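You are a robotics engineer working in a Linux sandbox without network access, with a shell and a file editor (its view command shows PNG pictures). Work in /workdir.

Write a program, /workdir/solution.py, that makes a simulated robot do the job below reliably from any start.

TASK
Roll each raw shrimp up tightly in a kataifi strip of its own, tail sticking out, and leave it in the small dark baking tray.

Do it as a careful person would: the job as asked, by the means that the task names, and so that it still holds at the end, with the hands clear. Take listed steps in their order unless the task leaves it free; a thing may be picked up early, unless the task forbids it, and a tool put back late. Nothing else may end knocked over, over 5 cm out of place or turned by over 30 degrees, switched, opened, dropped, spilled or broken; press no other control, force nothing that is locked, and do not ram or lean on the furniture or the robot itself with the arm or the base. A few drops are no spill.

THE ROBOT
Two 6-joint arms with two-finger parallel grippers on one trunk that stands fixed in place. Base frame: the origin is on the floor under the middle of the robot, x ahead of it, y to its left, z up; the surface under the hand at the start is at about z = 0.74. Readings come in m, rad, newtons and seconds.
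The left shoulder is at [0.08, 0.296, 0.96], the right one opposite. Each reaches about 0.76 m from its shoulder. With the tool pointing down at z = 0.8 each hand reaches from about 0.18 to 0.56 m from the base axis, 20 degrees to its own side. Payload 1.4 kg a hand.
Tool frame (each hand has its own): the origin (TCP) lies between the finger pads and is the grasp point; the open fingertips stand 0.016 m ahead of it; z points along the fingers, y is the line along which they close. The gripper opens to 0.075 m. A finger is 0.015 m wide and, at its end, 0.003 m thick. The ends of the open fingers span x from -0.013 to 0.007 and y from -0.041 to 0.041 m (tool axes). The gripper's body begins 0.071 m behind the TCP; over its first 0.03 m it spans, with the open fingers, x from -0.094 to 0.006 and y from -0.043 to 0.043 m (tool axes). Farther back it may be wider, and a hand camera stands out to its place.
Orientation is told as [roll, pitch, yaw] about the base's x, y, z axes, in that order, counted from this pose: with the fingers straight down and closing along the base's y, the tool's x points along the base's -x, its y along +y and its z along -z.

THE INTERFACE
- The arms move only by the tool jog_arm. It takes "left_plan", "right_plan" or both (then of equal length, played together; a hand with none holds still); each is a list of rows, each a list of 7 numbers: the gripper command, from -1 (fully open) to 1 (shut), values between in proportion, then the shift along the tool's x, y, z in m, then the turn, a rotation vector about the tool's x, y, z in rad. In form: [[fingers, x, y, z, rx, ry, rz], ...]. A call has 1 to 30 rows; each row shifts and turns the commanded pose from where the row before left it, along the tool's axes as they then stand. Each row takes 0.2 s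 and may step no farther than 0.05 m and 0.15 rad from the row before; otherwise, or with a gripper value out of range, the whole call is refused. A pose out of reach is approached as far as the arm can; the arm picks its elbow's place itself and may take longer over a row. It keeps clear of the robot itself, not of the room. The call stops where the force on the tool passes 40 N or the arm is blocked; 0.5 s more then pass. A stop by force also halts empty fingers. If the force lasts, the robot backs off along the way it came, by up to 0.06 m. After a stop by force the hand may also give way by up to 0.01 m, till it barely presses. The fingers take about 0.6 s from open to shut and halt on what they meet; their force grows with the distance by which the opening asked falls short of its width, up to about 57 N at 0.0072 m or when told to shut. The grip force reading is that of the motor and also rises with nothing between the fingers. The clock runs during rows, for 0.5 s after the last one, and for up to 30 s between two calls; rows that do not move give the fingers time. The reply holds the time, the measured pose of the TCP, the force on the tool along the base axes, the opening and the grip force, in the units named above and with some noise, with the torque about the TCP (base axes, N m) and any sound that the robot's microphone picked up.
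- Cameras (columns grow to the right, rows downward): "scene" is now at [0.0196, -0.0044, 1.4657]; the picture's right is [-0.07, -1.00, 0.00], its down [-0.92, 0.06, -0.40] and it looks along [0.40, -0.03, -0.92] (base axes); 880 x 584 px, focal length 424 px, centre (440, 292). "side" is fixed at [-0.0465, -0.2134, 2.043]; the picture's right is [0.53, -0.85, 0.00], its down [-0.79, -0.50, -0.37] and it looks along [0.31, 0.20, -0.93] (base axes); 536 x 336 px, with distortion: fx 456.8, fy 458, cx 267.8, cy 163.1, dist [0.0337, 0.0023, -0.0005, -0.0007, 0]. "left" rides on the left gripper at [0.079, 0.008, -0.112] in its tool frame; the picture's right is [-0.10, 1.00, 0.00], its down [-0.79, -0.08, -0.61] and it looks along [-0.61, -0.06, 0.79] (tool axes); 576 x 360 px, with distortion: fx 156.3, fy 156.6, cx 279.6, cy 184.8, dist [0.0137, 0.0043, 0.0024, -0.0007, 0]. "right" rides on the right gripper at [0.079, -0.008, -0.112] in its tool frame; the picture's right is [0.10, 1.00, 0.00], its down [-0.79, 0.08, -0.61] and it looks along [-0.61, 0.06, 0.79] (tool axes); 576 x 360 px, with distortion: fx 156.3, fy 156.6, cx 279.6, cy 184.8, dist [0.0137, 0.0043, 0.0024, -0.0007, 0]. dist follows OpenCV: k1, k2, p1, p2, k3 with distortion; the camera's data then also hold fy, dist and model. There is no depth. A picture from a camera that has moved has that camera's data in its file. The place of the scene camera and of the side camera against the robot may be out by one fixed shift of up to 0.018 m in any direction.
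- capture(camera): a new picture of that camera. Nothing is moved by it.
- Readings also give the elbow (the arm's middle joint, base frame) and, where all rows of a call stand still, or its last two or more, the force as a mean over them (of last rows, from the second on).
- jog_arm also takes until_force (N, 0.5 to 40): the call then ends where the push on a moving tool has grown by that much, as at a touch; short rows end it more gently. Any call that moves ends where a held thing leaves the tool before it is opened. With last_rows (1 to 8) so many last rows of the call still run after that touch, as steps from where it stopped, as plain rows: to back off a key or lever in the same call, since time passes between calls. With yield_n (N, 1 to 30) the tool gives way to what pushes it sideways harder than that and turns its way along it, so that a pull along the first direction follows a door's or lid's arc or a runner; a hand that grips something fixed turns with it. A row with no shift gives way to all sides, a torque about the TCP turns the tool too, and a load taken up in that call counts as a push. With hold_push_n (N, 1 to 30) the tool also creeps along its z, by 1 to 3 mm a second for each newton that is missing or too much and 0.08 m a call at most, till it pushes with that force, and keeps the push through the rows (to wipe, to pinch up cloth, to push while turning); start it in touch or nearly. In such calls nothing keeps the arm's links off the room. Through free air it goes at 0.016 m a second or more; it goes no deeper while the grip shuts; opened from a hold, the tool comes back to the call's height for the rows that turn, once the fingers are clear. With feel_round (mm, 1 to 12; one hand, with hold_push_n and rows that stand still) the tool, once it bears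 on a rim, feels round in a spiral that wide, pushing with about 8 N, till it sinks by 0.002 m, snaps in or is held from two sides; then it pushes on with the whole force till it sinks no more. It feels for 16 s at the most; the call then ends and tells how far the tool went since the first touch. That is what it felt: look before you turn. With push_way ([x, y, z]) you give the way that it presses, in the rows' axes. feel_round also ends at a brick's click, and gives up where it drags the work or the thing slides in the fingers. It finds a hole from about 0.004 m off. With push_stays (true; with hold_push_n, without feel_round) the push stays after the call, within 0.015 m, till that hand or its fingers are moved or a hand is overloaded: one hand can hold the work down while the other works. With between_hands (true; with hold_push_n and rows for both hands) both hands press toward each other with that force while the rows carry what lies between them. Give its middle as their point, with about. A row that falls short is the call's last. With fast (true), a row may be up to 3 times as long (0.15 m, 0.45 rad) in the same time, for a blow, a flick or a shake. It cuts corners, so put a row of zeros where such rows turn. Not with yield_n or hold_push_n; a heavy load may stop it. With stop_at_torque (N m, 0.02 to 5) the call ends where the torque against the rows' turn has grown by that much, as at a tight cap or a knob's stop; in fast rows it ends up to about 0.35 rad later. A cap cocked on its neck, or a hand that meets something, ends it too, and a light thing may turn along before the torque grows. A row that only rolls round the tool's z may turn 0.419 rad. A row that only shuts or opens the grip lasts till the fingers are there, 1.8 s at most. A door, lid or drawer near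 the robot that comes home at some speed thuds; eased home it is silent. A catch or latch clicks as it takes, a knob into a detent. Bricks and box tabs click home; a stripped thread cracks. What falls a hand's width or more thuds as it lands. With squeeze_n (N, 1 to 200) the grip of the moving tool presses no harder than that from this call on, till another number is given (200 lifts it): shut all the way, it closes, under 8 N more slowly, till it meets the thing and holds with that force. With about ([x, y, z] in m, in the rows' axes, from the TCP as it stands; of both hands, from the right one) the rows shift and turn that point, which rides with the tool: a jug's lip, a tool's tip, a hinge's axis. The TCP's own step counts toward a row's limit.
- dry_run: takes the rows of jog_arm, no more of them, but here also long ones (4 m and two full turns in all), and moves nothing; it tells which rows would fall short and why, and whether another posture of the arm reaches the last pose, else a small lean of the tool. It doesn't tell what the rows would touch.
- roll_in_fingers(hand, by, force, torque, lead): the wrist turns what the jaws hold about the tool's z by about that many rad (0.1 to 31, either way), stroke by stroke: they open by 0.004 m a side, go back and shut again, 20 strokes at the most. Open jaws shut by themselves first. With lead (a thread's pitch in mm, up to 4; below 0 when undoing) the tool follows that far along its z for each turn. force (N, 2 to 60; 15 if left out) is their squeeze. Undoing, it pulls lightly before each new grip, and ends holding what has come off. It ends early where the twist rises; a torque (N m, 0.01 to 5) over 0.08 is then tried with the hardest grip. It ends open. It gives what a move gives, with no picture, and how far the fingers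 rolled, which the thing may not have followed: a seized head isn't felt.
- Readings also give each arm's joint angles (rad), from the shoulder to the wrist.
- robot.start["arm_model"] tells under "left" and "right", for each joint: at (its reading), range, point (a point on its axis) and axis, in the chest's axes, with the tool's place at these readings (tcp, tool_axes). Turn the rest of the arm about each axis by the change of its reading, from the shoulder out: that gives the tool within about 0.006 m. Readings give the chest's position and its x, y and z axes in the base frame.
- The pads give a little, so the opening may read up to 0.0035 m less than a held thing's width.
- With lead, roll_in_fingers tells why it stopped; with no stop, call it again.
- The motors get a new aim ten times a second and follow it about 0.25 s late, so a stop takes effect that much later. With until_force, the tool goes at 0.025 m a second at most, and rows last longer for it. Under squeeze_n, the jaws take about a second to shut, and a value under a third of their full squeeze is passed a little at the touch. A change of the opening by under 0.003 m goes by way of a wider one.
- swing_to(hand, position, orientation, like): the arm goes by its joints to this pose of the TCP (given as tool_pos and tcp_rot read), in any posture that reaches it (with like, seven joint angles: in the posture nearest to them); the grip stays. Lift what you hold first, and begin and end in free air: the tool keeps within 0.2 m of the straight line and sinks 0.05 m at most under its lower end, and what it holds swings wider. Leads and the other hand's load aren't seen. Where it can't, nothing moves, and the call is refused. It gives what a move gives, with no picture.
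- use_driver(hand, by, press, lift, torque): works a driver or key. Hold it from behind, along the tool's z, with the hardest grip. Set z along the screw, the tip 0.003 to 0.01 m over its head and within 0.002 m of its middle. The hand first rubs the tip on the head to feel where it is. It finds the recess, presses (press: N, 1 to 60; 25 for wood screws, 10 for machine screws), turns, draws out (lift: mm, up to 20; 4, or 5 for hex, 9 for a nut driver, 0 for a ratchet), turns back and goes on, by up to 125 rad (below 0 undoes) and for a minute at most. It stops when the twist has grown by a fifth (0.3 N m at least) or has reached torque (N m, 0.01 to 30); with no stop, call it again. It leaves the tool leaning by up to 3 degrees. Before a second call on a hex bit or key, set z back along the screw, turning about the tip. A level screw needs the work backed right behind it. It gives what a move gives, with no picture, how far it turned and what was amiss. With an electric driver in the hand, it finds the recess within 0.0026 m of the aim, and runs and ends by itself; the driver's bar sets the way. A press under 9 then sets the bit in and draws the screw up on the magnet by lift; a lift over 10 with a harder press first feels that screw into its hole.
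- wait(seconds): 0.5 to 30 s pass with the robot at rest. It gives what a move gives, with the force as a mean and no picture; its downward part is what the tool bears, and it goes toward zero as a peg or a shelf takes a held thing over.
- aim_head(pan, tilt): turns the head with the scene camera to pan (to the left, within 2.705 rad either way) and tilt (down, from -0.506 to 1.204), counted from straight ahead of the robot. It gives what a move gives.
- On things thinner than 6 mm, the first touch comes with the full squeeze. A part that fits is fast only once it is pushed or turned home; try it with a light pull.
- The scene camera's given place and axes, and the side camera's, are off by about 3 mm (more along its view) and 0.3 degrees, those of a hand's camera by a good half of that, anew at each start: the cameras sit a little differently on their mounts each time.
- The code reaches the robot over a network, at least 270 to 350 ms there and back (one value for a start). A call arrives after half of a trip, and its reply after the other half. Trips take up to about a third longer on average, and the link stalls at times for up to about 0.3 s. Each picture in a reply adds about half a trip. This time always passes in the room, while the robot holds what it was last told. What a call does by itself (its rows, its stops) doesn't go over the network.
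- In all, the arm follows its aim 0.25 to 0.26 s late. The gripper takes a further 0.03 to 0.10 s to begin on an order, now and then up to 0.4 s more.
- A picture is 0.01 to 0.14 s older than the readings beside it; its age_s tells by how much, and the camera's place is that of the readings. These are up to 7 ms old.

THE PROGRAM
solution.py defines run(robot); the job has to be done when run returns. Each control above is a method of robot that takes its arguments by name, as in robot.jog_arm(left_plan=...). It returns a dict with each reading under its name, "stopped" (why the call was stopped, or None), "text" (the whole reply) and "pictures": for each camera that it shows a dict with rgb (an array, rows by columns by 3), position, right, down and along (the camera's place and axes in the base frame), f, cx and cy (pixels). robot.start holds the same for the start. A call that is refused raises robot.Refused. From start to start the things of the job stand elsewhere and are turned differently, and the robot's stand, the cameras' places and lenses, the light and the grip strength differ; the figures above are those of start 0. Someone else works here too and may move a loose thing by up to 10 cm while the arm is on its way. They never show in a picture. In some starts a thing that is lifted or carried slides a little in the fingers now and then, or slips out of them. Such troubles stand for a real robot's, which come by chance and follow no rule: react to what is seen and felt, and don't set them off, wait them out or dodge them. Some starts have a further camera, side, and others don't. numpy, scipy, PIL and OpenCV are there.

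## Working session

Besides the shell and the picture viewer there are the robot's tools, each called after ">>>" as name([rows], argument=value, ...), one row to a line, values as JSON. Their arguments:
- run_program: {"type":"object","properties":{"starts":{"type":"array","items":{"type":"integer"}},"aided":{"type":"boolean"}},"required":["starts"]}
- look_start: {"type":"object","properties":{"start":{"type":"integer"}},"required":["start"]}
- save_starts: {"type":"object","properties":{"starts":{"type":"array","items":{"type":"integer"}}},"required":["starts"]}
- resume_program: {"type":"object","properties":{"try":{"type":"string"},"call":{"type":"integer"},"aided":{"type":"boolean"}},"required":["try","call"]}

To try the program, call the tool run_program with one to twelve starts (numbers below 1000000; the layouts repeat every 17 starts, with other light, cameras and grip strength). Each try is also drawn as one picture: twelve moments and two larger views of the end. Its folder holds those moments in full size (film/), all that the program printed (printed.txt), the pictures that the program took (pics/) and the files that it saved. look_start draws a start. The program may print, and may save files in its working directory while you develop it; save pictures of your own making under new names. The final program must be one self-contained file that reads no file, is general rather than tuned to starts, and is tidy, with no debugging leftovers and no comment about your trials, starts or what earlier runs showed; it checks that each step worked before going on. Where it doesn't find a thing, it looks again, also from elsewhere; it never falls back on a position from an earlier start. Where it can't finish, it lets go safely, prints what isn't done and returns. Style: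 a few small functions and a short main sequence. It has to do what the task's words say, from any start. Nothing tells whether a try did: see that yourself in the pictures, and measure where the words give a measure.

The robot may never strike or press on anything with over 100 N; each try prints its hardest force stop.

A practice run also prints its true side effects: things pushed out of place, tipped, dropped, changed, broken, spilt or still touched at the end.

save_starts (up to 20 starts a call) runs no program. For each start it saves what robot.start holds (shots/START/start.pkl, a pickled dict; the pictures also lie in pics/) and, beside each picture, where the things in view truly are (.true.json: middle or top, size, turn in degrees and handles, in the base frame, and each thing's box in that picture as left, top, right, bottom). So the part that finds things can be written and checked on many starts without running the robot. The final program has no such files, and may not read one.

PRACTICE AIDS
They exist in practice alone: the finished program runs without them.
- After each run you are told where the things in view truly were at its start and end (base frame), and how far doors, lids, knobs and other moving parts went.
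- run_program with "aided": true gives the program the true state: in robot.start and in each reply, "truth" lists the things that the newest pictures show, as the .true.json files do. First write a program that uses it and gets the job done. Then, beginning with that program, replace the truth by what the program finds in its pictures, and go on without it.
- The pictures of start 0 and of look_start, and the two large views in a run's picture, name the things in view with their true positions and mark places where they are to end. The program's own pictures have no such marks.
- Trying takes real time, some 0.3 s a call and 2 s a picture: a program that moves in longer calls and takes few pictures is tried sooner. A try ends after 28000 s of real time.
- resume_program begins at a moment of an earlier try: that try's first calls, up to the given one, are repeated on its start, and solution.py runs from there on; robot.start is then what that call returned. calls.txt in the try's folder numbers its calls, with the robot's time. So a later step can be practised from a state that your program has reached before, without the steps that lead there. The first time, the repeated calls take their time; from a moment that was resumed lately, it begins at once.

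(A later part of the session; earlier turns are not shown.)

```bash
cd /workdir/dev; cat p3_roll.py
```

```text
# ---------------------------------------------------------------- getting ready

class Lane(Frame):
    """A line on the board or in the tray along which a roll runs."""

    def hand(self, arm, along=0.0, up=0.0, tilt=0.0, depth=0.0, across=0.0, lean=LEANS[0]):
        """Pose of a hand that closes along the lane, tilted forward, with its fingertips depth past the point."""
        sense = 1 if np.sin(self.yaw + arm.side * np.pi / 4) > 0 else -1
        point = self.at(along - depth * np.sin(tilt), across, up - depth * np.cos(tilt))
        return pose(point, wrapped(self.yaw - sense * np.pi / 2), sense * tilt, lean)

    def back_finger(self, arm, along, up, tilt, opening, lean=LEANS[0]):
        """The same, told by the tip of the finger that trails."""
        return self.hand(arm, along + opening / 2 * np.cos(tilt), up - opening / 2 * np.sin(tilt), tilt, lean=lean)


class Bench:
    """Both arms, the head camera, and the board as it was last seen."""

    def __init__(self, robot):
        self.robot, self.board = robot, None
        self.left, self.right = Arm(robot, "left"), Arm(robot, "right")

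    def park(self, *arms):
        """Lift these hands and put them aside, out of the head camera's view of the work."""
        for arm in arms:
            beside = arm.side * self.board.point[1] + 0.34 if self.board else 0
            aside = pose([0.31, arm.side * max(0.30, beside), 0.98], 0)
            if arm.place[2] < BOARD_Z + 0.05:
                arm.move(raised(arm.place, 0.04), free=True)
            if not np.allclose(arm.place, aside, atol=0.02):
                arm.travel(aside)

    def other(self, arm):
        return self.right if arm is self.left else self.left

    def survey(self, find, trouble):
        """What find makes of a picture of the whole counter; the head turns for further looks if need be."""
        self.park(self.right, self.left)
        for pan, tilt in HEAD_TURNS:
            self.robot.aim_head(pan=pan, tilt=tilt)
            view = View(self.robot.capture(camera="scene")["pictures"]["scene"])
            board = find_board(view)
            self.board = board or self.board
            if found := board and find(view, board):
                return found
        raise Stuck(trouble)


def need(found, trouble):
    if found is None:
        raise Stuck(trouble)
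    return found


def calibrate(arm, board, strips):
    """Learn the arm's errors from close views of the board's outline and a touch on it. False if too little fits."""
    arm.error[:], arm.sightings, fitting = 0, [], 0
    for up, tilt, least in ((0.11, 0, 0), (0.05, 20, 15), (0.05, -35, 0), (0.04, 0, 0)):
        for lean in rad(np.arange(least, 40, 5)):
            point = board.at(0, arm.side * (0.135 - 0.076 * np.cos(lean) - 0.128 * np.sin(lean)))
            point[0] = max(board.point[0] - 0.115, np.clip(board.point[0], 0.30, 0.36)) - 0.1 * np.sin(rad(min(tilt, 0)))
            place = Lane(point, board.yaw).hand(arm, 0, up, rad(tilt), lean=lean)
            if arm.reaches(place):
                arm.travel(place, 0.02)
                fitting += arm.learn_from(arm.look(), board)
                break
    arm.white = strip_white(arm.sightings[0][1], strips)
    spot = Lane(board.at(np.clip(0.37 - board.point[0], -0.09, 0.04)), board.yaw).hand(arm)
    spot[5] = need(arm.least_lean(spot), "the board is out of reach")
    arm.move(raised(spot, 0.04), free=True)
    too_high = arm.feel(spot) - BOARD_Z
    arm.error[8] -= too_high
    arm.place[2] -= too_high
    note('cal', arm.name, fitting, np.degrees(arm.error[:6]).round(1), (arm.error[6:9] * 1000).round(1), 'high %.1f' % (1000 * too_high), arm.white.round(2)) #DBG
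    return fitting > 200 and abs(too_high) < 0.012


def get_ready(bench):
    """Find the strips and calibrate both arms on the board. Returns a lane on each strip, the right one first."""
    def both_strips(view, board):
        return strips if len(strips := find_strips(view, board)) == 2 else None

    strips = bench.survey(both_strips, "the two strips are not to be seen")
    for _ in range(3):
        board, good = bench.board, True
        for arm in (bench.left, bench.right):
            good &= calibrate(arm, board, strips)
            bench.park(arm)
        strips = bench.survey(both_strips, "the two strips are not to be seen")
        if good and np.abs(board_corners(board) - board_corners(bench.board)).max() < 0.006:
            break
    else:
        raise Stuck("the hands' cameras do not agree with the board")
    lanes = [Lane(strip.at(-STRIP_LENGTH / 2), strip.yaw) for strip in strips]
    if not all(plan_fold(bench, lane, 0.005) for lane in lanes):
        lanes = [Lane(strip.at(STRIP_LENGTH / 2), strip.yaw + np.pi) for strip in strips]
    return sorted(lanes, key=lambda lane: lane.point[1])


# ---------------------------------------------------------------- laying a shrimp on its strip

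def on_board(point):
    return point[2] > BOARD_Z - 0.005


def grasp_pose(arm, shrimp, leans):
    """The most upright pose across this shrimp that the arm reaches, or None."""
    choices = [(flip, tilt, lean) for flip in (0, np.pi) for tilt in rad(np.arange(-40, 41, 10)) for lean in leans]
    for flip, tilt, lean in sorted(choices, key=lambda choice: 1.5 * abs(choice[1]) + abs(choice[2] - LEANS[0])):
        place = pose(shrimp.point, wrapped(shrimp.yaw + flip), tilt, lean)
        if arm.reaches(place, raised(place, 0.07)):
            return place


def pick_shrimp(arm, shrimp, leans, swing, opening):
    """Look closely at the shrimp and lift it. Returns the hand's lean and the shrimp's heading against it, or None."""
    for _ in range(4):
        if (place := grasp_pose(arm, shrimp, leans)) is None:
            return None
        arm.travel(raised(place, 0.06), OPEN)
        expected, shrimp = shrimp, find_shrimp(arm.look(), shrimp, swing)
        if shrimp is None:
            return None
        if np.linalg.norm(expected.local(shrimp.point)[:2]) < 0.015 and np.cos(shrimp.yaw - expected.yaw) > 0.9:
            break
    if (place := grasp_pose(arm, shrimp, leans)) is None:
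        return None
    arm.move(raised(place, 0.035), opening=opening, free=True)
    if on_board(place):
        place[2] = BOARD_Z + STRIP_THICK / 2
        arm.move(raised(place, arm.corner(place) + 0.015), free=True)
    else:
        place[2] = arm.feel(place)
    note('pick', arm.name, np.degrees(place[3:]).round(), 'floor %.1f' % (1000 * (place[2] - shrimp.point[2])), end=' ') #DBG
    if place[2] < shrimp.point[2] + 0.013:
        arm.move(raised(place, max(GRIP_HEIGHT, arm.corner(place) + 0.002)), step=0.005)
        arm.grip(0, GENTLE)
        note('z%.1f w%.1f' % (1000 * (arm.true_place(arm.joints)[2] - place[2]), 1000 * arm.width), end=' ') #DBG
    arm.move(raised(place, 0.07), step=0.015)
    note('w%.1f' % (1000 * arm.width)) #DBG
    return (place[5], shrimp.yaw - place[3]) if arm.holds() else None


def put_shrimp(arm, place):
    """Let the held shrimp go just over the surface under this pose. False if it was lost on the way."""
    place = raised(place, GRIP_HEIGHT + 0.0035)
    arm.travel(raised(place, 0.045))
    if not arm.holds():
        return False
    arm.move(raised(place, 0.012), free=True)
    arm.move(place, step=0.004)
    tell_put(arm, place) #DBG
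    let_go(arm, raised(place, 0.025), raised(place, 0.05), opening=OPEN)
    tell_put(arm, place, '\n') #DBG
    return True


def let_go(arm, *places, opening):
    """Open a little, draw the fingers off what they held, then open wide on the way to the last pose."""
    narrow = arm.width + 0.008
    arm.grip(narrow)
    arm.move(*places, opening=[narrow, opening], step=[0.008, 0.02], swing=0.14, free=True)


def spare_spot(arm, layer, board, lean):
    """A pose on bare wood in which one arm can leave a shrimp for the other, or for another grip."""
    for across in (0.0, 0.115):
        for along in np.arange(-0.06, 0.07, 0.02):
            place = pose(board.at(along, across), board.yaw, 0, lean)
            if place[0] > 0.33 and arm.reaches(place) and layer.least_lean(place):
                return place
    raise Stuck("no spot on the board is within reach")


def overhang_of(board, lane):
    return -board.local(lane.point)[0] - BOARD_SIZE[0] / 2


def well_laid(lane, shrimp):
    along, across, _ = lane.local(shrimp.point)
    return abs(along - V('flap', FLAP)) < 0.005 and abs(across) < 0.007 and abs(np.cos(shrimp.yaw - lane.yaw)) < 0.14


def lay_shrimp(bench, lane, shrimp=None):
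    """Lay a shrimp across the strip, a flap's length from its end. Returns the lane and the shrimp as they then lie."""
    def across_strip(arm, lean):
        place = lane.hand(arm, V('flap', FLAP), STRIP_THICK, lean=lean)
        return place if arm.reaches(place, raised(place, 0.06)) else None

    missed = []
    for attempt in range(12):
        layer, least = need(next(((arm, lean) for lean in LEANS[:5] for arm in (bench.left, bench.right)
                                  if across_strip(arm, lean) is not None), None), "the strip is out of reach")
        swing = 45 if shrimp else 180
        if shrimp is None:
            shrimps = bench.survey(find_bare_shrimps, "no shrimp is to be seen")
            shrimp = max(shrimps, key=lambda one: one[0] + 0.15 * on_board(one[1].point)
                         - 0.06 * sum(np.linalg.norm(one[1].point - spot) < 0.03 for spot in missed))[1]
        arm, leans = (layer, LEANS[LEANS >= least]) if on_board(shrimp.point) else (bench.left, ANY_LEANS)
        bench.park(bench.other(arm))
        missed.append(shrimp.point)
        grip, shrimp = pick_shrimp(arm, shrimp, leans, swing, (0.038, 0.032)[attempt % 2]), None
        if grip is None:
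            continue
        (lean, twist), place = grip, across_strip(arm, grip[0])
        if not (on_strip := place is not None):
            place = spare_spot(arm, layer, bench.board, lean)
        if not put_shrimp(arm, place):
            continue
        view = arm.look()
        shrimp = find_shrimp(view, Frame(place[:3], place[3] + twist), 45)
        if on_strip:
            lane = find_end(view, lane) or lane
            tell(arm, lane, 'laid %s' % (shrimp and (lane.local(shrimp.point)[:2] * 1000).round())) #DBG
            if shrimp and well_laid(lane, shrimp):
                return lane, shrimp
    raise Stuck("the shrimp will not lie across its strip")


# ---------------------------------------------------------------- folding the flap over it

def scoop_end(arm, lane, overhang, tilt, lean):
    """Pinch the end that overhangs the board from below. Returns how far along the strip it is held."""
    edge, opening = overhang - 0.005, 0.02 / np.sin(-tilt)
    finger = partial(lane.back_finger, arm, tilt=tilt, lean=lean)
    arm.move(finger(-0.007, 0.01, opening=opening), opening=opening, free=True)
    arm.move(*[finger(along, up, opening=opening) for along, up in ((-0.007, -0.008), (edge, -0.008), (edge, 0.005))], step=0.004)
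    widths = np.linspace(opening, 0, 8)
    arm.move(*[finger(edge, 0.005 + 0.1 * (opening - width), opening=width) for width in widths], opening=widths)
    return edge


def pinch_end(arm, lane, press, tilt, lean):
    """Pinch up the end that lies flat on the board. Returns how far along the strip it is held."""
    opening = 0.022
    finger = partial(lane.back_finger, arm, tilt=tilt, lean=lean)
    arm.move(finger(-0.008, 0.02, opening=opening), opening=opening, free=True)
    floor = arm.feel(finger(-0.008, 0.0, opening=opening)) - lane.point[2] - press
    note('pinch floor %.1f' % (1000 * floor)) #DBG
    widths = np.linspace(opening, 0, 8)
    arm.move(*[finger(0.014 - width, floor + 0.0075 * np.sin(lean), opening=width) for width in widths], opening=widths)
    return 0.011


def flap_path(arm, lane, held, tilts, along, lean, slant=0.0):
    """Poses that carry the pinched end up and over the shrimp, which lies this far along the strip, and at this slant."""
    radius, path = SHRIMP_RADIUS + STRIP_THICK / 2, []
    for angle in rad(np.arange(25, V('wrap', 206), 10)):
        free = along - held - radius * angle - 0.002
        ahead = along - radius * np.sin(angle) - free * np.cos(angle)
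        path.append(lane.hand(arm, ahead, radius * (1 - np.cos(angle)) + free * np.sin(angle) + 0.003,
                              np.interp(angle, rad([45, 175]), tilts), 0, slant * (ahead - held), lean))
    return path


def plan_fold(bench, lane, margin=0.0):
    """The arm, first and last tilt, and lean with which the strip's end can be taken and folded over, or None."""
    arms = (bench.right, bench.left) if bench.board.local(lane.point)[1] < 0 else (bench.left, bench.right)
    for first in rad([-40, -35, -30] if overhang_of(bench.board, lane) > 0.008 else [-5]):
        for lean, arm in product(np.sort(LEANS)[1:], arms):
            if arm.reaches(lane.hand(arm, 0.005 - margin, 0, first, lean=lean), lane.hand(arm, 0.01, 0.05, first, lean=lean)):
                for last in rad(np.arange(V('foldtilt', 40), -11, -10)):
                    if arm.reaches(*flap_path(arm, lane, 0.01, (first, last), FLAP, lean)[::-3]):
                        return arm, (first, last), lean


def fold_flap(bench, lane, shrimp):
    """Fold the strip's end over the shrimp. Returns a lane that starts under the shrimp, or None if that has moved."""
    arm, (tilt, last), lean = need(plan_fold(bench, lane) or plan_fold(bench, lane, -0.01), "the strip's end is out of reach")
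    bench.park(bench.other(arm))
    along, slant = lane.local(shrimp.point)[0], wrapped(shrimp.yaw - lane.yaw - np.pi / 2, np.pi)
    for attempt in range(5):
        arm.travel(lane.hand(arm, 0.01, 0.05, tilt, lean=lean), OPEN)
        lane = need(arm.seek(find_end, lane), "the strip's end is not to be seen")
        seen = arm.seek(find_shrimp, shrimp, 30)
        note('again', seen and (shrimp.local(seen.point)[:2] * 1000).round(), seen and np.degrees(wrapped(seen.yaw - shrimp.yaw)).round()) #DBG
        if seen is None or np.linalg.norm(shrimp.local(seen.point)[:2]) > 0.02 or np.cos(seen.yaw - shrimp.yaw) < 0.97:
            return None
        overhang = overhang_of(bench.board, lane)
        held = scoop_end(arm, lane, overhang, tilt, lean) if tilt < rad(-10) else pinch_end(arm, lane, 0.0007 * attempt, tilt, lean)
        tell(arm, lane, 'held %s %d %d over%.0f W%.1f' % (arm.name, np.degrees(tilt), np.degrees(lean), 1000 * overhang, 1000 * arm.width)) #DBG
        if arm.width < 0.0007:
            arm.move(raised(arm.place, 0.03), opening=0.02)
            continue
        arm.move(*flap_path(arm, lane, held, (tilt, last), along, lean, slant), step=0.008, swing=0.1, thin=True)
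        tell(arm, lane, 'wrapped %d W%.1f' % (np.degrees(last), 1000 * arm.width)) #DBG
        arm.grip(0.012)
        roll = Lane(lane.at(along), lane.yaw + slant)
        arm.move(arm.place + np.r_[lane.axes @ [0.01 + 0.02 * np.sin(last), 0, 0.022], 0, 0, 0], roll.hand(arm, 0, 0.06, lean=lean),
                 opening=[0.012, OPEN], step=[0.008, 0.02], swing=0.12, free=True)
        tell(arm, lane, 'folded') #DBG
        side_view(arm, roll, 'fold') #DBG
        seen = arm.seek(find_roll, roll, FOLD_RADIUS)
        if seen and roll.local(seen.point)[0] > -0.025:
            return seen
    raise Stuck("the strip's end cannot be folded over the shrimp")


# ---------------------------------------------------------------- carrying and winding

def pinch_sleeve(hand, arm, tilt):
    """Push the slack out of the fold from behind, then close on the shrimp in it. Returns the roll's radius, or None."""
    def finger(along, up, opening):
        return hand(along + opening / 2 * np.cos(tilt), up - opening / 2 * np.sin(tilt), tilt)

    low = max(FOLD_RADIUS - V('depth', CARRY_DEPTH) + FOLD_RADIUS * np.sin(tilt), 0.005)
    arm.move(finger(-0.024, 0.045, 0.056), opening=0.056, free=True)
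    arm.move(finger(-0.024, low + 0.006, 0.056), finger(-0.022, low, 0.056), finger(-0.011, low, 0.048), finger(-0.011, low, 0.033),
             opening=[0.056, 0.056, 0.048, 0.033], step=[0.008, 0.003, 0.003, 0.003])
    return arm.width / 2 + 0.001 if arm.grip(0, GENTLE) > 0.02 else None


def carry_legs(arm, roll, goal, along, aside, tilts, lean):
    """Poses that lift a roll till its loose end hangs, that begin to lay this end out, and that bring the roll down."""
    start, end = partial(roll.hand, arm, lean=lean), partial(goal.hand, arm, lean=lean)
    loose = STRIP_LENGTH - FLAP
    return ([start(-0.035, 0, tilts[0]), start(-0.035, 0.06, tilts[0]), start(0.02, 0.05, tilts[0]), start(0.03, loose + 0.025, tilts[0])],
            [end(along + loose + 0.03, loose + 0.04, tilts[1], across=aside)],
            [end(along + 0.055, 0.045, tilts[2], across=aside / 4), end(along + 0.014, 0.025, tilts[2]), end(along, 0.013, tilts[2])])


def plan_carry(arm, roll, goal, along, last_tilts):
    """The tilts for the three legs and the lean with which the arm can carry this roll, or None."""
    for lean in LEANS:
        tilts = [next((tilt for tilt in rad(choices) if arm.reaches(*carry_legs(arm, roll, goal, along, 0, [tilt] * 3, lean)[leg])), None)
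                 for leg, choices in enumerate((V("pinch", [-15, -10, -5]), [0, -20, 20, -35], last_tilts))]
        if None not in tilts:
            return tilts, lean


def carry_roll(arm, roll, goal, along, aside, last_tilts):
    """Take the folded shrimp by its sleeve and set it down so far along the goal lane, its loose end so far aside."""
    tilts, lean = need(plan_carry(arm, roll, goal, along, last_tilts), "the roll cannot be carried within reach")
    behind = carry_legs(arm, roll, goal, along, aside, tilts, lean)[0][0]
    arm.travel(raised(behind, 0.06), 0.004)
    roll.point[2] = arm.feel(behind)
    note('carry', arm.name, np.degrees([*tilts, lean]).round(), 'floor %.1f' % (1000 * (roll.point[2] - BOARD_Z))) #DBG
    arm.move(raised(behind, 0.045))
    for _ in range(4):
        arm.move(roll.hand(arm, 0, 0.06, tilts[0], lean=lean), opening=OPEN, free=True)
        roll = need(arm.seek(find_roll, roll, FOLD_RADIUS), "the folded shrimp is not to be seen")
        lifting, hanging, laying = carry_legs(arm, roll, goal, along, aside, tilts, lean)
        radius = pinch_sleeve(partial(roll.hand, arm, lean=lean), arm, tilts[0])
        tell(arm, roll, 'pinched') #DBG
        if radius and arm.move(*lifting[2:]) and arm.holds():
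            break
        arm.grip(0.04)
    else:
        raise Stuck("the folded shrimp cannot be lifted")
    arm.travel(*hanging)
    arm.move(*laying[:2], free=True, step=[0.014, 0.01])
    tell(arm, goal, 'over') #DBG
    if not arm.holds():
        raise Stuck("the folded shrimp slipped out of the fingers")
    hand = partial(goal.hand, arm, tilt=tilts[2], lean=lean)
    arm.move(hand(along + 0.003, radius + 0.006, depth=CARRY_DEPTH), hand(along, radius + 0.001, depth=CARRY_DEPTH), step=0.004)
    tell(arm, goal, 'down') #DBG
    let_go(arm, hand(along, radius, depth=-0.022), hand(along, radius, depth=-0.035), opening=0.06)
    tell(arm, goal, 'left') #DBG
    side_view(arm, Lane(goal.at(along), goal.yaw), 'left') #DBG


def hand_over(bench, roll, wall):
    """Turn the roll with the left hand so that it lies across the board, where the right one can take it to the wall."""
    left, right, board = bench.left, bench.right, bench.board
    yaw, tilts = wrapped(roll.yaw + np.pi / 2), [-10, 5, 20]
    goals = [Lane(board.at(max(-0.06, 0.33 - board.point[0])) - back * heading(yaw), yaw) for back in (0.02, 0.05, 0.08, -0.01, -0.04)]

    def strain(goal):
        plans = plan_carry(left, roll, goal, 0.0, tilts), plan_carry(right, goal, wall, FOLD_RADIUS, SETTING_TILTS)
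        return np.inf if None in plans else sum(max(lean, LEANS[0]) for _, lean in plans) - plans[1][0][2]

    goal = min(goals, key=strain)
    bench.park(right)
    carry_roll(left, roll, goal, 0.0, 0.0, tilts)
    bench.park(left)
    return goal


def choose_wall(bench, yaw, head_side, end):
    """A lane from the side wall of the tray that suits the right hand's hold on a roll with this heading, near one end."""
    tray = bench.survey(find_tray, "the tray is not to be seen")
    yaw = tray.yaw + np.pi / 2 * np.sign(np.sin(yaw - Lane(tray.point, yaw).hand(bench.right)[3]))
    tail_out = head_side * end * np.sin(tray.yaw - yaw) < 0
    room = TRAY_INSIDE[0] / 2 - 0.012 - (GRIP_TO_TAIL if tail_out else GRIP_TO_HEAD + 0.009)
    wall = Lane(tray.at(max(end * room, NEAREST_LANE - tray.point[0])) - heading(yaw) * TRAY_INSIDE[1] / 2, yaw)
    return wall, wall.local(tray.point)[1]


def measure_wall(arm, wall, middle):
    """The lane from the wall as it is seen and felt from close by, or None if the tray is not there."""
    lean = need(arm.least_lean(wall.hand(arm, 0.04), wall.hand(arm, 0.04, 0.06)), "the tray is out of reach")
    arm.travel(wall.hand(arm, FOLD_RADIUS, FOLD_RADIUS, LOOK_TILT, -0.06, lean=lean), 0.06)
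    if (wall := arm.seek(find_wall, wall, middle)) is None:
        return None
    spot = wall.hand(arm, 0.04, lean=lean)
    arm.move(raised(spot, 0.04), opening=0.004, swing=0.12, free=True)
    wall.point[2] = arm.feel(spot)
    note('tray floor %.1f' % (1000 * (wall.point[2] - TRAY_FLOOR_Z))) #DBG
    arm.move(raised(spot, 0.03), wall.hand(arm, FOLD_RADIUS, FOLD_RADIUS, LOOK_TILT, -0.035, lean=lean), opening=0.06, free=True)
    wall = find_wall(arm.look(), wall, middle) or wall
    arm.move(raised(arm.place, 0.03))
    return wall


def ride_over(arm, roll, radius, first, lean):
    """Roll forward under the leading fingertip, from this angle off the top, till both fingers can close on the roll.

    Returns how far the roll has run."""
    angles = np.linspace(first, np.pi / 2 + FIRST_TILT, 9)
    runs = radius * (angles - first)
    outs = radius + np.interp(angles, [max(first, 0) + rad(20), angles[-1]], [-V('press', 0.002), 0.0035])
    widths = np.maximum(2 * radius * np.sin(angles - FIRST_TILT) + 0.004, 0.012)

    def finger(angle, run, out, width):
        return roll.back_finger(arm, run + out * np.sin(angle), radius + out * np.cos(angle), FIRST_TILT, -width - 0.003, lean)

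    arm.move(raised(finger(first, 0, radius + 0.006, widths[0]), 0.012), opening=widths[0], swing=0.14, free=True)
    arm.move(finger(first, 0, radius + 0.004, widths[0]), *map(finger, angles, runs, outs, widths), opening=[widths[0], *widths], step=0.005)
    return runs[-1]


def stroke(arm, wall, roll, radius, length, lean):
    """Roll the roll forward by about this length and bring it back to the wall. Returns its radius as the fingers felt it."""
    turning = length / radius - np.pi / 2
    first = np.clip(LAST_TILT - turning, rad(V('first', -20)), rad(30))
    last = np.clip(turning + first, rad(20), LAST_TILT)
    hand, across = partial(roll.hand, arm, lean=lean), wall.local(roll.point)[1]
    back = partial(wall.hand, arm, across=across - np.clip(0.3 * across, -0.004, 0.004), lean=lean)
    run = ride_over(arm, roll, radius, first, lean)
    tell(arm, roll, '  rode %.0f' % (1000 * run)) #DBG
    if arm.grip(0, GENTLE) < 0.02:
        note('MISSED %.0f' % (1000 * arm.width)) #DBG
        let_go(arm, hand(run, radius, FIRST_TILT, -0.022), back(radius, radius, LOOK_TILT, -0.035), opening=0.06)
        return radius
    radius, tilts = arm.width / 2 + 0.001, np.linspace(FIRST_TILT, last, 8)
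    rolling = [hand(run + radius * (tilt - FIRST_TILT), radius + up, tilt, -0.001) for tilt, up in zip(tilts, np.linspace(0, 0.002, 8))]
    along = radius + V('gap', WALL_GAP)
    arm.move(*rolling[1:], raised(rolling[-1], 0.004), back(along, radius + 0.006, last, -0.001), back(along, radius + 0.0015, last, -0.001),
             step=0.006, swing=0.2)
    tell(arm, wall, '  back') #DBG
    let_go(arm, back(along, radius, last, -0.022), back(along, radius, LOOK_TILT, -0.035), opening=0.06)
    return radius


def look_in_tray(arm, wall, middle, across, radius, lean):
    """The lane from the wall and the roll as they now lie. The roll is sought at the wall first, then farther out."""
    for along, back in ((radius, 0.035), (0.05, 0.055), (0.09, 0.055), (radius, 0.065)):
        arm.move(wall.hand(arm, along, radius, LOOK_TILT, -back, across, lean), opening=0.06, free=True)
        view = arm.look()
        seen = find_wall(view, wall, middle) or wall
        Lane.moved = wall.local(seen.point)[0] #DBG
        wall = Lane(seen.point, wall.yaw + 0.5 * (seen.yaw - wall.yaw))
        if roll := find_roll(view, Lane(wall.at(along, across), wall.yaw), radius):
            return wall, roll
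    raise Stuck("the roll is not to be seen in the tray")


def wind(arm, wall, middle):
    """Roll forward and draw back to the wall, which keeps the roll from unwinding, until no strip is left."""
    radius, across, before, idle = FOLD_RADIUS, 0.0, STRIP_LENGTH, 0
    lean = need(arm.least_lean(wall.hand(arm, 0.0, 0.02, FIRST_TILT), wall.hand(arm, 0.015, 0.013, LAST_TILT),
                               wall.hand(arm, 0.06, 0.013, LAST_TILT), leans=np.sort(LEANS)), "the tray is out of reach")
    note('lean %.0f' % np.degrees(lean)) #DBG
    for _ in range(V('cycles', 20)):
        wall, roll = look_in_tray(arm, wall, middle, across, radius, lean)
        tell_cycle(arm, wall, roll, Lane.moved, radius) #DBG
        if roll.loose < (0.022 if before > 0.056 else 0.032):
            return
        before, idle = roll.loose, (idle + 1 if roll.loose > before - 0.006 else 0)
        along, across, _ = wall.local(roll.point)
        roll = Lane(wall.at(max(along + 0.003, radius), across), wall.yaw)
        radius = stroke(arm, wall, roll, radius, before - 0.008 + 0.008 * idle, lean)
    raise Stuck("the strip does not wind up")


def roll_up(bench, lane, second):
    """Lay a shrimp on this strip, fold the strip over it, carry both to the tray and wind the rest of the strip on."""
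    for _ in range(4):
        lane, shrimp = lay_shrimp(bench, lane)
        if roll := fold_flap(bench, lane, shrimp):
            break
    else:
        raise Stuck("the shrimp does not stay on its strip")
    head_side = np.sign(np.sin(shrimp.yaw - lane.yaw))
    for _ in range(3):
        wall, middle = choose_wall(bench, roll.yaw + second * np.pi / 2, head_side, 1 if second else -1)
        if wall := measure_wall(bench.right, wall, middle):
            break
    else:
        raise Stuck("the tray is not to be seen from close by")
    if second:
        roll = hand_over(bench, roll, wall)
    carry_roll(bench.right, roll, wall, FOLD_RADIUS + WALL_GAP, -head_side * V('aside', 0.012), SETTING_TILTS)
    wind(bench.right, wall, middle)
    end_view(bench.right, wall) #DBG


def main(robot):
    bench = Bench(robot)
    try:
        for second, lane in enumerate(get_ready(bench)):
            if second not in V('rolls', (0, 1)): continue #DBG
            try:
                roll_up(bench, lane, second)
            except Stuck as reason:
                print("Not done:", reason)
                note("STUCK", reason) #DBG
                for arm in (bench.right, bench.left):
                    arm.grip(0.05)
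    except Stuck as reason:
        print("Not done:", reason)
        note("STUCK", reason) #DBG
    bench.park(bench.right, bench.left)
    bench.survey(find_tray, '') #DBG
```

```bash
cd /workdir/dev; cat dbg.py; cat v3.py; cat b.sh; cat brief.py; cat fin.py; cat show.py; ls
```

```text
import pickle, builtins, os, re
np.set_printoptions(precision=4, suppress=True, linewidth=200)
_LOG=open('log.txt','w'); _N=[0]
def note(*a,**k): builtins.print(*a,file=_LOG,**k); _LOG.flush()
def start_no():
    m=re.search(r'start(\d+)',os.getcwd()); return int(m.group(1)) if m else None
VAR={}
def V(name,default): return VAR.get(name,default)
class Spy:
    def __init__(s,r): s.r=r; s.start=r.start; s.Refused=r.Refused; s.truth=r.start.get('truth'); s.t=0; s.fake=getattr(r,'is_fake',None) is True if type(r).__name__=='Fake' else False
    def __getattr__(s,n):
        def f(**k):
            rep=getattr(s.r,n)(**k)
            if rep.get('truth') is not None: s.truth=rep['truth']
            s.t=rep.get('time_s',s.t); return rep
        return f
def things(robot,name):
    t=robot.truth or []; t=t['things'] if isinstance(t,dict) else t
    return [x for x in t if name in x['name'] and ('centre' in x or 'top' in x)]
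def run(robot):
    try: SPY[0]=Spy(robot); main(SPY[0])
    except Exception:
        import traceback; note(traceback.format_exc()); builtins.print('EXC')
def keep(robot,tag,view,near=None,got=None,**more):
    if robot.fake: return
    _N[0]+=1; d=dict(view.__dict__); d['rgb']=view.rgb.astype(np.uint8)
    pickle.dump(dict(view=d,truth=robot.truth,near=near and (near.point,near.yaw),got=got,t=robot.t,**more),open('d%03d_%s.pkl'%(_N[0],tag),'wb'))
def grip_point(t): return np.array(t['centre'])+0.021*heading(rad(t['yaw']))
def strip_ends(t): c=np.array(t['own_corners']); return np.array([c[:2].mean(0),c[2:].mean(0)])
WAY=[1]
def roll_now(robot,ln):
    t=min(things(robot,'raw'),key=lambda t:np.linalg.norm(grip_point(t)-ln.at(0.03))); c=grip_point(t)
    k=min((strip_ends(s)[::WAY[0]] for s in things(robot,'strip')),key=lambda k:np.linalg.norm(k[0]-c))
    return ln.local(c),wrapped(rad(t['yaw'])-ln.yaw),t['tilt'],ln.local(k)
def tell(a,ln,tag):
    if a.robot.fake or not a.robot.truth: return note(tag)
    tip=ln.local(a.true_place(a.joints)[:3])*1000
    try: c,y,t,k=roll_now(a.robot,ln)
    except Exception: return note(tag,'?')
    c=c*1000; k=k*1000; d=k[0]-c
    note('%s w%.0f tip%.0f,%.0f s%.0f,%.0f,%.0f y%d a%.0f r%.0f o%.0f L%.0f,%.0f,%.0f'%(tag,a.width*1000,tip[0],tip[2],*c,np.degrees(wrapped(y-np.pi/2,np.pi)),np.degrees(np.arctan2(-d[0],-d[2]))%360,np.hypot(d[0],d[2]),d[1],k[1,0]-c[0],k[1,1]-c[1],k[1,2]))
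def tell_cycle(a,wall,roll,moved,radius):
    s=wall.local(roll.point)*1000; head='c w%+.0f s%.0f,%.0f l%.0f r%.1f'%(1000*moved,s[0],s[1],1000*roll.loose,1000*radius)
    if a.robot.fake or not a.robot.truth: return note(head)
    try:
        t=min(things(a.robot,'raw'),key=lambda t:np.linalg.norm(grip_point(t)-roll.point)); h=heading(rad(t['yaw'])); c=grip_point(t)
        k=min((strip_ends(s)[::WAY[0]] for s in things(a.robot,'strip')),key=lambda k:np.linalg.norm(k[0]-c)); d=(k[0]-c)@wall.axes; e=(k[1]-c)@wall.axes
        tr=things(a.robot,'tray')[0]; tray=Frame(tr.get('centre',tr.get('top')),wrapped(rad(tr['yaw']+90),np.pi))
        note(head,'T g%.0f z%.0f a%.0f L%.0f,%.0f i%.0f o%.0f y%.0f'%(85-1000*abs(tray.local(c)[1]),1000*(c[2]-0.744),np.degrees(np.arctan2(-d[0],-d[2]))%360,1000*e[0],1000*(k[1,2]-0.744),1000*(k[0]-c)@h,1000*(k[1]-c)@h,np.degrees(np.arcsin(h@wall.axes[:,0]))))
    except Exception as x: note(head,'?')
def pic(a,tag,at):
    v=a.look(); _N[0]+=1; c=v.pixels(at).round().astype(int); im=v.rgb[max(0,c[1]-45):c[1]+45,c[0]-50:c[0]+50]
    if a.robot.fake or not im.size: return
    im=cv2.resize(im,(300,270),interpolation=cv2.INTER_CUBIC).clip(0,255).astype(np.uint8)
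    cv2.putText(im,'%s %s'%(start_no(),tag),(3,14),0,0.5,(0,255,0)); cv2.imwrite('snap%03d.png'%_N[0],im[...,::-1])
def end_view(a,wall):
    a.move(raised(a.place,0.01)); lean=a.least_lean(wall.hand(a,0.015,0.05),leans=rad([35,30,25,20,10]))
    if lean:
        a.move(wall.hand(a,0.015,0.05,lean=lean),opening=0.07,free=True); pic(a,'end',wall.at(0.015,0,0.015))
    note('t%.0f'%a.robot.t)
_feel=Arm.feel
Arm.feel=lambda a,p: (a.move(p),p[2])[1] if a.robot.fake else _feel(a,p)
SPY=[None]
def _dump(tag,f):
    def g(view,*a,**k):
        r=f(view,*a,**k); near=a[0] if a else None
        keep(SPY[0],tag,view,near,None,way=WAY[0],args=[x for x in a[1:]],arm='',found=(r.point,r.yaw) if isinstance(r,Frame) else None)
        if r is None: note('NONE',tag,_N[0])
        return r
    return g
find_shrimp=_dump('shrimp',find_shrimp); find_end=_dump('end',find_end); find_roll=_dump('roll',find_roll); find_wall=_dump('wall',find_wall); find_board=_dump('scene',find_board)
_ready=get_ready
def get_ready(b):
    l=_ready(b); WAY[0]=1 if np.cos(l[0].yaw)>0 else -1; note('way',WAY[0],'t%.0f'%b.robot.t); return l
def tell_put(a,place,end=' | '):
    if a.robot.fake or not a.robot.truth: return
    try:
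        tip=a.true_place(a.joints)[:3]; t=min(things(a.robot,'raw'),key=lambda t:np.linalg.norm(grip_point(t)-tip)); c=grip_point(t)
        k=min((strip_ends(s) for s in things(a.robot,'strip')),key=lambda k:np.linalg.norm(k.mean(0)-tip))
        note('z%.1f F%.0f s%.0f,%.0f,%.1f n%.0f'%(1000*(tip[2]-place[2]),a.reply[a.name+'_wrist_force'][2],*(1000*(c-tip)[:2]),1000*(c[2]-0.762),1000*np.linalg.norm(k[1]-k[0])),end=end)
    except Exception: note('?',end=end)
def side_view(a,ln,tag):
    if not V('views',0): return
    here,op=a.place,a.opening; lean=a.least_lean(ln.hand(a,0.0,0.06),leans=rad([45,40,35,30,25,20]))
    if lean:
        a.move(raised(here,0.015),ln.hand(a,0.0,0.06,lean=lean),opening=0.075,swing=0.14); pic(a,tag,ln.at(0,0,0.015)); a.move(raised(here,0.015),here,opening=op,swing=0.14)
_i=(start_no() or 0); VAR.update(flap=[0.072,0.076][_i%2],press=0.003,cycles=10); note(VAR)
cd /workdir/dev; cat p0_head.py p1_arm.py $(ls p2_*.py 2>/dev/null) p3_roll.py dbg.py $(echo $1 | tr , ' ') > ../solution.py; shift; [ -n "$1" ] && python3 fake.py "$@"
import re,sys,glob,numpy as np
def slack(L,A): return 230-L-np.interp(A,[0,360,720,1080],[0,72,157,255])
for run in sorted(glob.glob('/workdir/runs/'+sys.argv[1]+'_start'+(sys.argv[2] if sys.argv[2:] else '*'))):
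    out=[]; A=None; L0=None
    for l in open(run+'/log.txt'):
        if l.startswith('{'): out.append(re.sub(r"[{}' ]|rolls.: \(0,\),|, .cycles.*","",l.strip()))
        m=re.search(r'^(wrapped|folded|pinched|over|left).* w(\d+) tip(-?\d+),(-?\d+) s(-?\d+),(-?\d+),(-?\d+) y(-?\d+) a(\d+) r(\d+) o(-?\d+) L(-?\d+)',l)
        if m: out.append('%s%s a%s r%s L%s'%(m[1][:2],m[2] if m[1]=='pinched' else '',m[9],m[10],m[12])); A=int(m[9]); L0=int(m[12])
        m=re.search(r'^c w(\S+) s(-?\d+),(-?\d+) l(-?\d+).* r(\S+) T g(\d+) z(\d+) a(\d+) L(-?\d+),(-?\d+) i(-?\d+) o(-?\d+) y(-?\d+)',l)
        if m and A is not None:
            a,L=int(m[8]),int(m[9]); A=A+((a-A+60)%360-60); out.append('[%s%s L%d/%s g%s k%.0f o%s]'%('w'+m[1]+' ' if abs(int(m[1]))>3 else '',A,L,m[4],m[6],slack(L,A),m[12]))
        elif l.startswith('c '): out.append('['+l.strip()+']')
        if re.match(r'STUCK|MISSED|NONE|STOP|Trace',l): out.append(re.sub(r'stopped in row|\(\w+ hand\):|; the comm.*','',l.strip())[:60])
        if l.startswith('pick'): out.append('p' if not l.strip().endswith('w0.0') else 'p0(%s)'%l.split()[-2])
    print(run.split('start')[-1],' '.join(out))
from ds import *
for run in sorted(glob.glob('/workdir/runs/%s_start*'%sys.argv[1])):
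    f=sorted(glob.glob(run+'/d*_scene.pkl'))[-1]; d=load(f); o=[]
    for s in th(d,'strip'):
        c=np.array(s['corners']); 
        if s['lies_open']<0.4: o.append('%dx%d h%d %d%%'%(1000*np.ptp(c[:,0]),1000*np.ptp(c[:,1]),1000*(s['top_z']-0.744),100*s['lies_open']))
    print(run.split('start')[-1],o,end='; ')
from ds import *
ims=[]
for a in sys.argv[2:]:
    s,n=a.split('.'); f=glob.glob('/workdir/runs/%s_start%s/d%03d_*.pkl'%(sys.argv[1],s,int(n)))[0]; d=load(f); v=d['v']; im=np.ascontiguousarray(np.clip(v.rgb*1.15,0,255).astype(np.uint8))
    if d['near']: cv2.circle(im,tuple(v.pixels(d['near'].point).round().astype(int).tolist()),3,(255,0,0),1)
    im=im[100:460,150:726] if 'scene' in f else im
    ims.append(label(cv2.resize(im,(480,300),interpolation=cv2.INTER_AREA),d['name']+f[f.rindex('_'):-4]))
sheet(ims,3)
an1.py
an2.py
an3.py
an4.py
an5.py
b.sh
brief.py
cal1.py
cal2.py
cal3.py
cal4.py
cal5.py
cam.py
common.py
dbg.py
ds.py
ed.py
empty.py
fake.py
fin.py
fit.py
flip.py
helix.py
inc.py
lay.py
lg.sh
lib0.py
mont.py
old
old2
old3
old4
p0_head.py
p1_arm.py
p2_see.py
p3_roll.py
probe.py
reach.py
reach2.py
reach3.py
see.sh
show.py
stub.py
t1.py
t_hand.py
t_loose.py
t_sc2.py
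t_scene.py
t_wall.py
t_wall2.py
tab.py
top.py
v1.py
v2.py
v3.py
variant.txt
x1.py
x2.py
```

```bash
cd /workdir; python3 dev/brief.py 040 | cut -c1-420
```

```text
51 flap:0.076,press:0.003 p p wr a252 r19 L154 fo a254 r20 L156 pi27 a268 r13 L154 ov a325 r14 L144 le a285 r15 L149 [w-6 285 L149/156 g16 k24 o-7] [347 L130/133 g15 k31 o10] [470 L89/98 g31 k43 o-12] [w-10 634 L51/50 g19 k42 o-4] [681 L36/43 g17 k46 o-5] [831 L-10/24 g33 k53 o-6] p0(w0.0) p STOP left  17  the held thing left the tool p p wr a269 r22 L155 fo a272 r17 L156 pi25 a289 r17 L150 ov a295 r16 L153 le a285 r
52 flap:0.072,press:0.003 p p p wr a242 r21 L153 fo a265 r26 L158 pi25 a290 r22 L152 ov a341 r21 L138 le a295 r20 L150 [w-4 294 L150/160 g16 k21 o-22] [349 L128/134 g26 k32 o12] [474 L93/103 g24 k38 o-15] [562 L68/75 g23 k42 o-3] [679 L43/48 g17 k40 o-2] [778 L8/17 g43 k49 o-7] p wr a218 r26 L153 fo a287 r28 L158 pi26 a295 r24 L153 ov a317 r24 L137 le a284 r25 L153 pi26 a278 r23 L148 ov a323 r22 L130 le a293 r25 L144
53 flap:0.076,press:0.003 p p wr a244 r25 L147 fo a266 r28 L152 pi26 a288 r25 L148 ov a318 r19 L135 le a281 r27 L148 [w-8 281 L148/152 g16 k26 o-7] [326 L120/123 g22 k45 o32] [447 L84/91 g27 k53 o3] [563 L56/64 g19 k54 o14] [668 L28/35 g17 k57 o8] [699 L16/20 g23 k62 o9] p wr a224 r23 L154 fo a275 r30 L154 pi25 a286 r28 L150 ov a335 r29 L125 le a274 r28 L154 pi25 a282 r29 L151 ov a334 r25 L131 le a278 r26 L146 [278 L
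56 flap:0.072,press:0.003 p p wr a280 r20 L159 fo a287 r20 L158 pi27 a297 r17 L158 ov a334 r16 L147 le a305 r15 L151 [305 L151/157 g16 k18 o-1] [430 L123/126 g21 k18 o10] [593 L83/85 g18 k20 o1] [690 L56/59 g15 k24 o4] [812 L19/25 g22 k29 o7] [859 L-2/22 g24 k37 o7] p wr a240 r17 L159 fo a260 r20 L158 pi27 a268 r14 L156 ov a266 r14 L162 le a268 r16 L162 pi27 a270 r15 L157 ov a323 r15 L140 le a285 r14 L150 [w-4 285 L1
57 flap:0.076,press:0.003 p p wr a256 r32 L146 fo a289 r30 L149 pi28 a287 r28 L140 STOP right  13  the held thing left the tool ov a155 r6 L-29 STUCK the folded shrimp slipped out of the fingers p STOP right  20  the arm was blocked (arm near the robot's bo wr a268 r40 L134 fo a276 r42 L136 pi26 a282 r38 L131 ov a313 r38 L124 le a283 r39 L139 pi25 a284 r34 L135 ov a321 r28 L122 le a283 r31 L134 [283 L133/184 g15 k40 
59 flap:0.076,press:0.003 p p wr a262 r29 L153 fo a280 r27 L156 pi25 a291 r21 L151 ov a338 r20 L136 le a298 r18 L150 [298 L150/157 g15 k20 o-1] [437 L113/120 g22 k27 o2] [576 L75/79 g20 k32 o-4] [679 L48/54 g16 k35 o2] [792 L12/20 g23 k41 o-2] p NONE shrimp 32 NONE shrimp 33 p NONE shrimp 39 NONE end 41 NONE shrimp 43 NONE shrimp 44 NONE shrimp 45 STUCK no shrimp is to be seen
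60 flap:0.072,press:0.003 p p wr a265 r24 L162 fo a270 r23 L161 pi26 a302 r13 L154 ov a354 r13 L149 le a327 r11 L154 [327 L154/162 g16 k11 o16] [462 L123/125 g21 k11 o30] [593 L86/88 g20 k17 o13] [731 L52/57 g16 k18 o14] [849 L15/20 g22 k23 o15] p NONE end 31 STUCK the strip's end is not to be seen
63 flap:0.076,press:0.003 p wr a245 r26 L149 fo a282 r28 L152 pi25 a290 r27 L145 ov a331 r25 L129 le a292 r21 L142 [w-4 292 L142/143 g16 k30 o-15] [417 L105/107 g24 k40 o-4] [549 L68/72 g21 k45 o-3] [702 L27/31 g24 k50 o-4] [801 L-3/21 g24 k54 o-5] p wr a232 r31 L151 fo a287 r32 L154 pi25 a289 r28 L144 ov a293 r29 L129 le a291 r27 L135 pi28 a287 r27 L129 ov a317 r25 L130 le a284 r29 L145 [w-7 284 L145/148 g16 k28 o20
64 flap:0.072,press:0.003 p wr a274 r14 L144 fo a231 r19 L157 pi27 a219 r13 L152 ov a263 r16 L140 le a225 r19 L143 [w-11 226 L143/142 g19 k42 o21] [w-18 267 L127/126 g19 k50 o15] [w-9 276 L122/122 g18 k53 o12] [298 L105/109 g23 k65 o-1] [w-11 444 L75/82 g22 k63 o-5] [w-15 591 L41/41 g26 k62 o-4] [636 L24/30 g18 k69 o-9] p wr a252 r23 L157 fo a162 r16 L157 pi24 a174 r21 L165 ov a169 r24 L162 le a78 r45 L175 pi20 a69 r
65 flap:0.076,press:0.003 p p wr a259 r31 L150 fo a287 r25 L152 pi26 a287 r25 L148 ov a328 r24 L137 le a287 r21 L146 [w-6 287 L146/147 g15 k27 o-1] MISSED 0 [w+29 275 L138/142 g24 k37 o-12] [268 L136/134 g16 k40 o-7] [360 L95/99 g22 k63 o4] [508 L58/61 g17 k65 o8] [626 L25/27 g16 k70 o7] [623 L23/25 g16 k73 o8] p wr a264 r25 L155 fo a271 r24 L154 pi27 a274 r13 L152 ov a274 r14 L155 le a278 r21 L154 pi25 a292 r17 L151
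66 flap:0.072,press:0.003 p wr a228 r27 L150 fo a238 r31 L156 pi27 a266 r15 L149 ov a324 r14 L140 le a279 r17 L151 [279 L151/155 g15 k23 o-2] [437 L115/116 g23 k25 o8] [445 L114/115 g23 k24 o19] [448 L111/113 g23 k26 o16] [474 L79/87 g22 k52 o7] [604 L65/67 g20 k35 o9] [801 L17/17 g45 k34 o12] p wr a236 r27 L147 fo a287 r32 L146 pi25 a287 r34 L139 ov a278 r32 L127 le a269 r33 L144 pi26 a280 r26 L140 ov a333 r25 L136 
67 flap:0.076,press:0.003 STOP left  ["w 4 (row 4: the arm would meet the robot's body p wr a257 r28 L157 fo a276 r24 L158 pi25 a295 r20 L155 ov a339 r19 L142 le a290 r19 L150 [w-10 290 L150/159 g15 k22 o-10] [334 L129/135 g22 k34 o13] [494 L97/109 g21 k29 o17] [580 L71/77 g21 k35 o-4] [676 L44/56 g16 k39 o-8] [798 L1/27 g26 k51 o-4] p wr a264 r28 L148 fo a268 r27 L156 pi28 a270 r19 L152 ov a276 r13 L152 le a268 r15 
```

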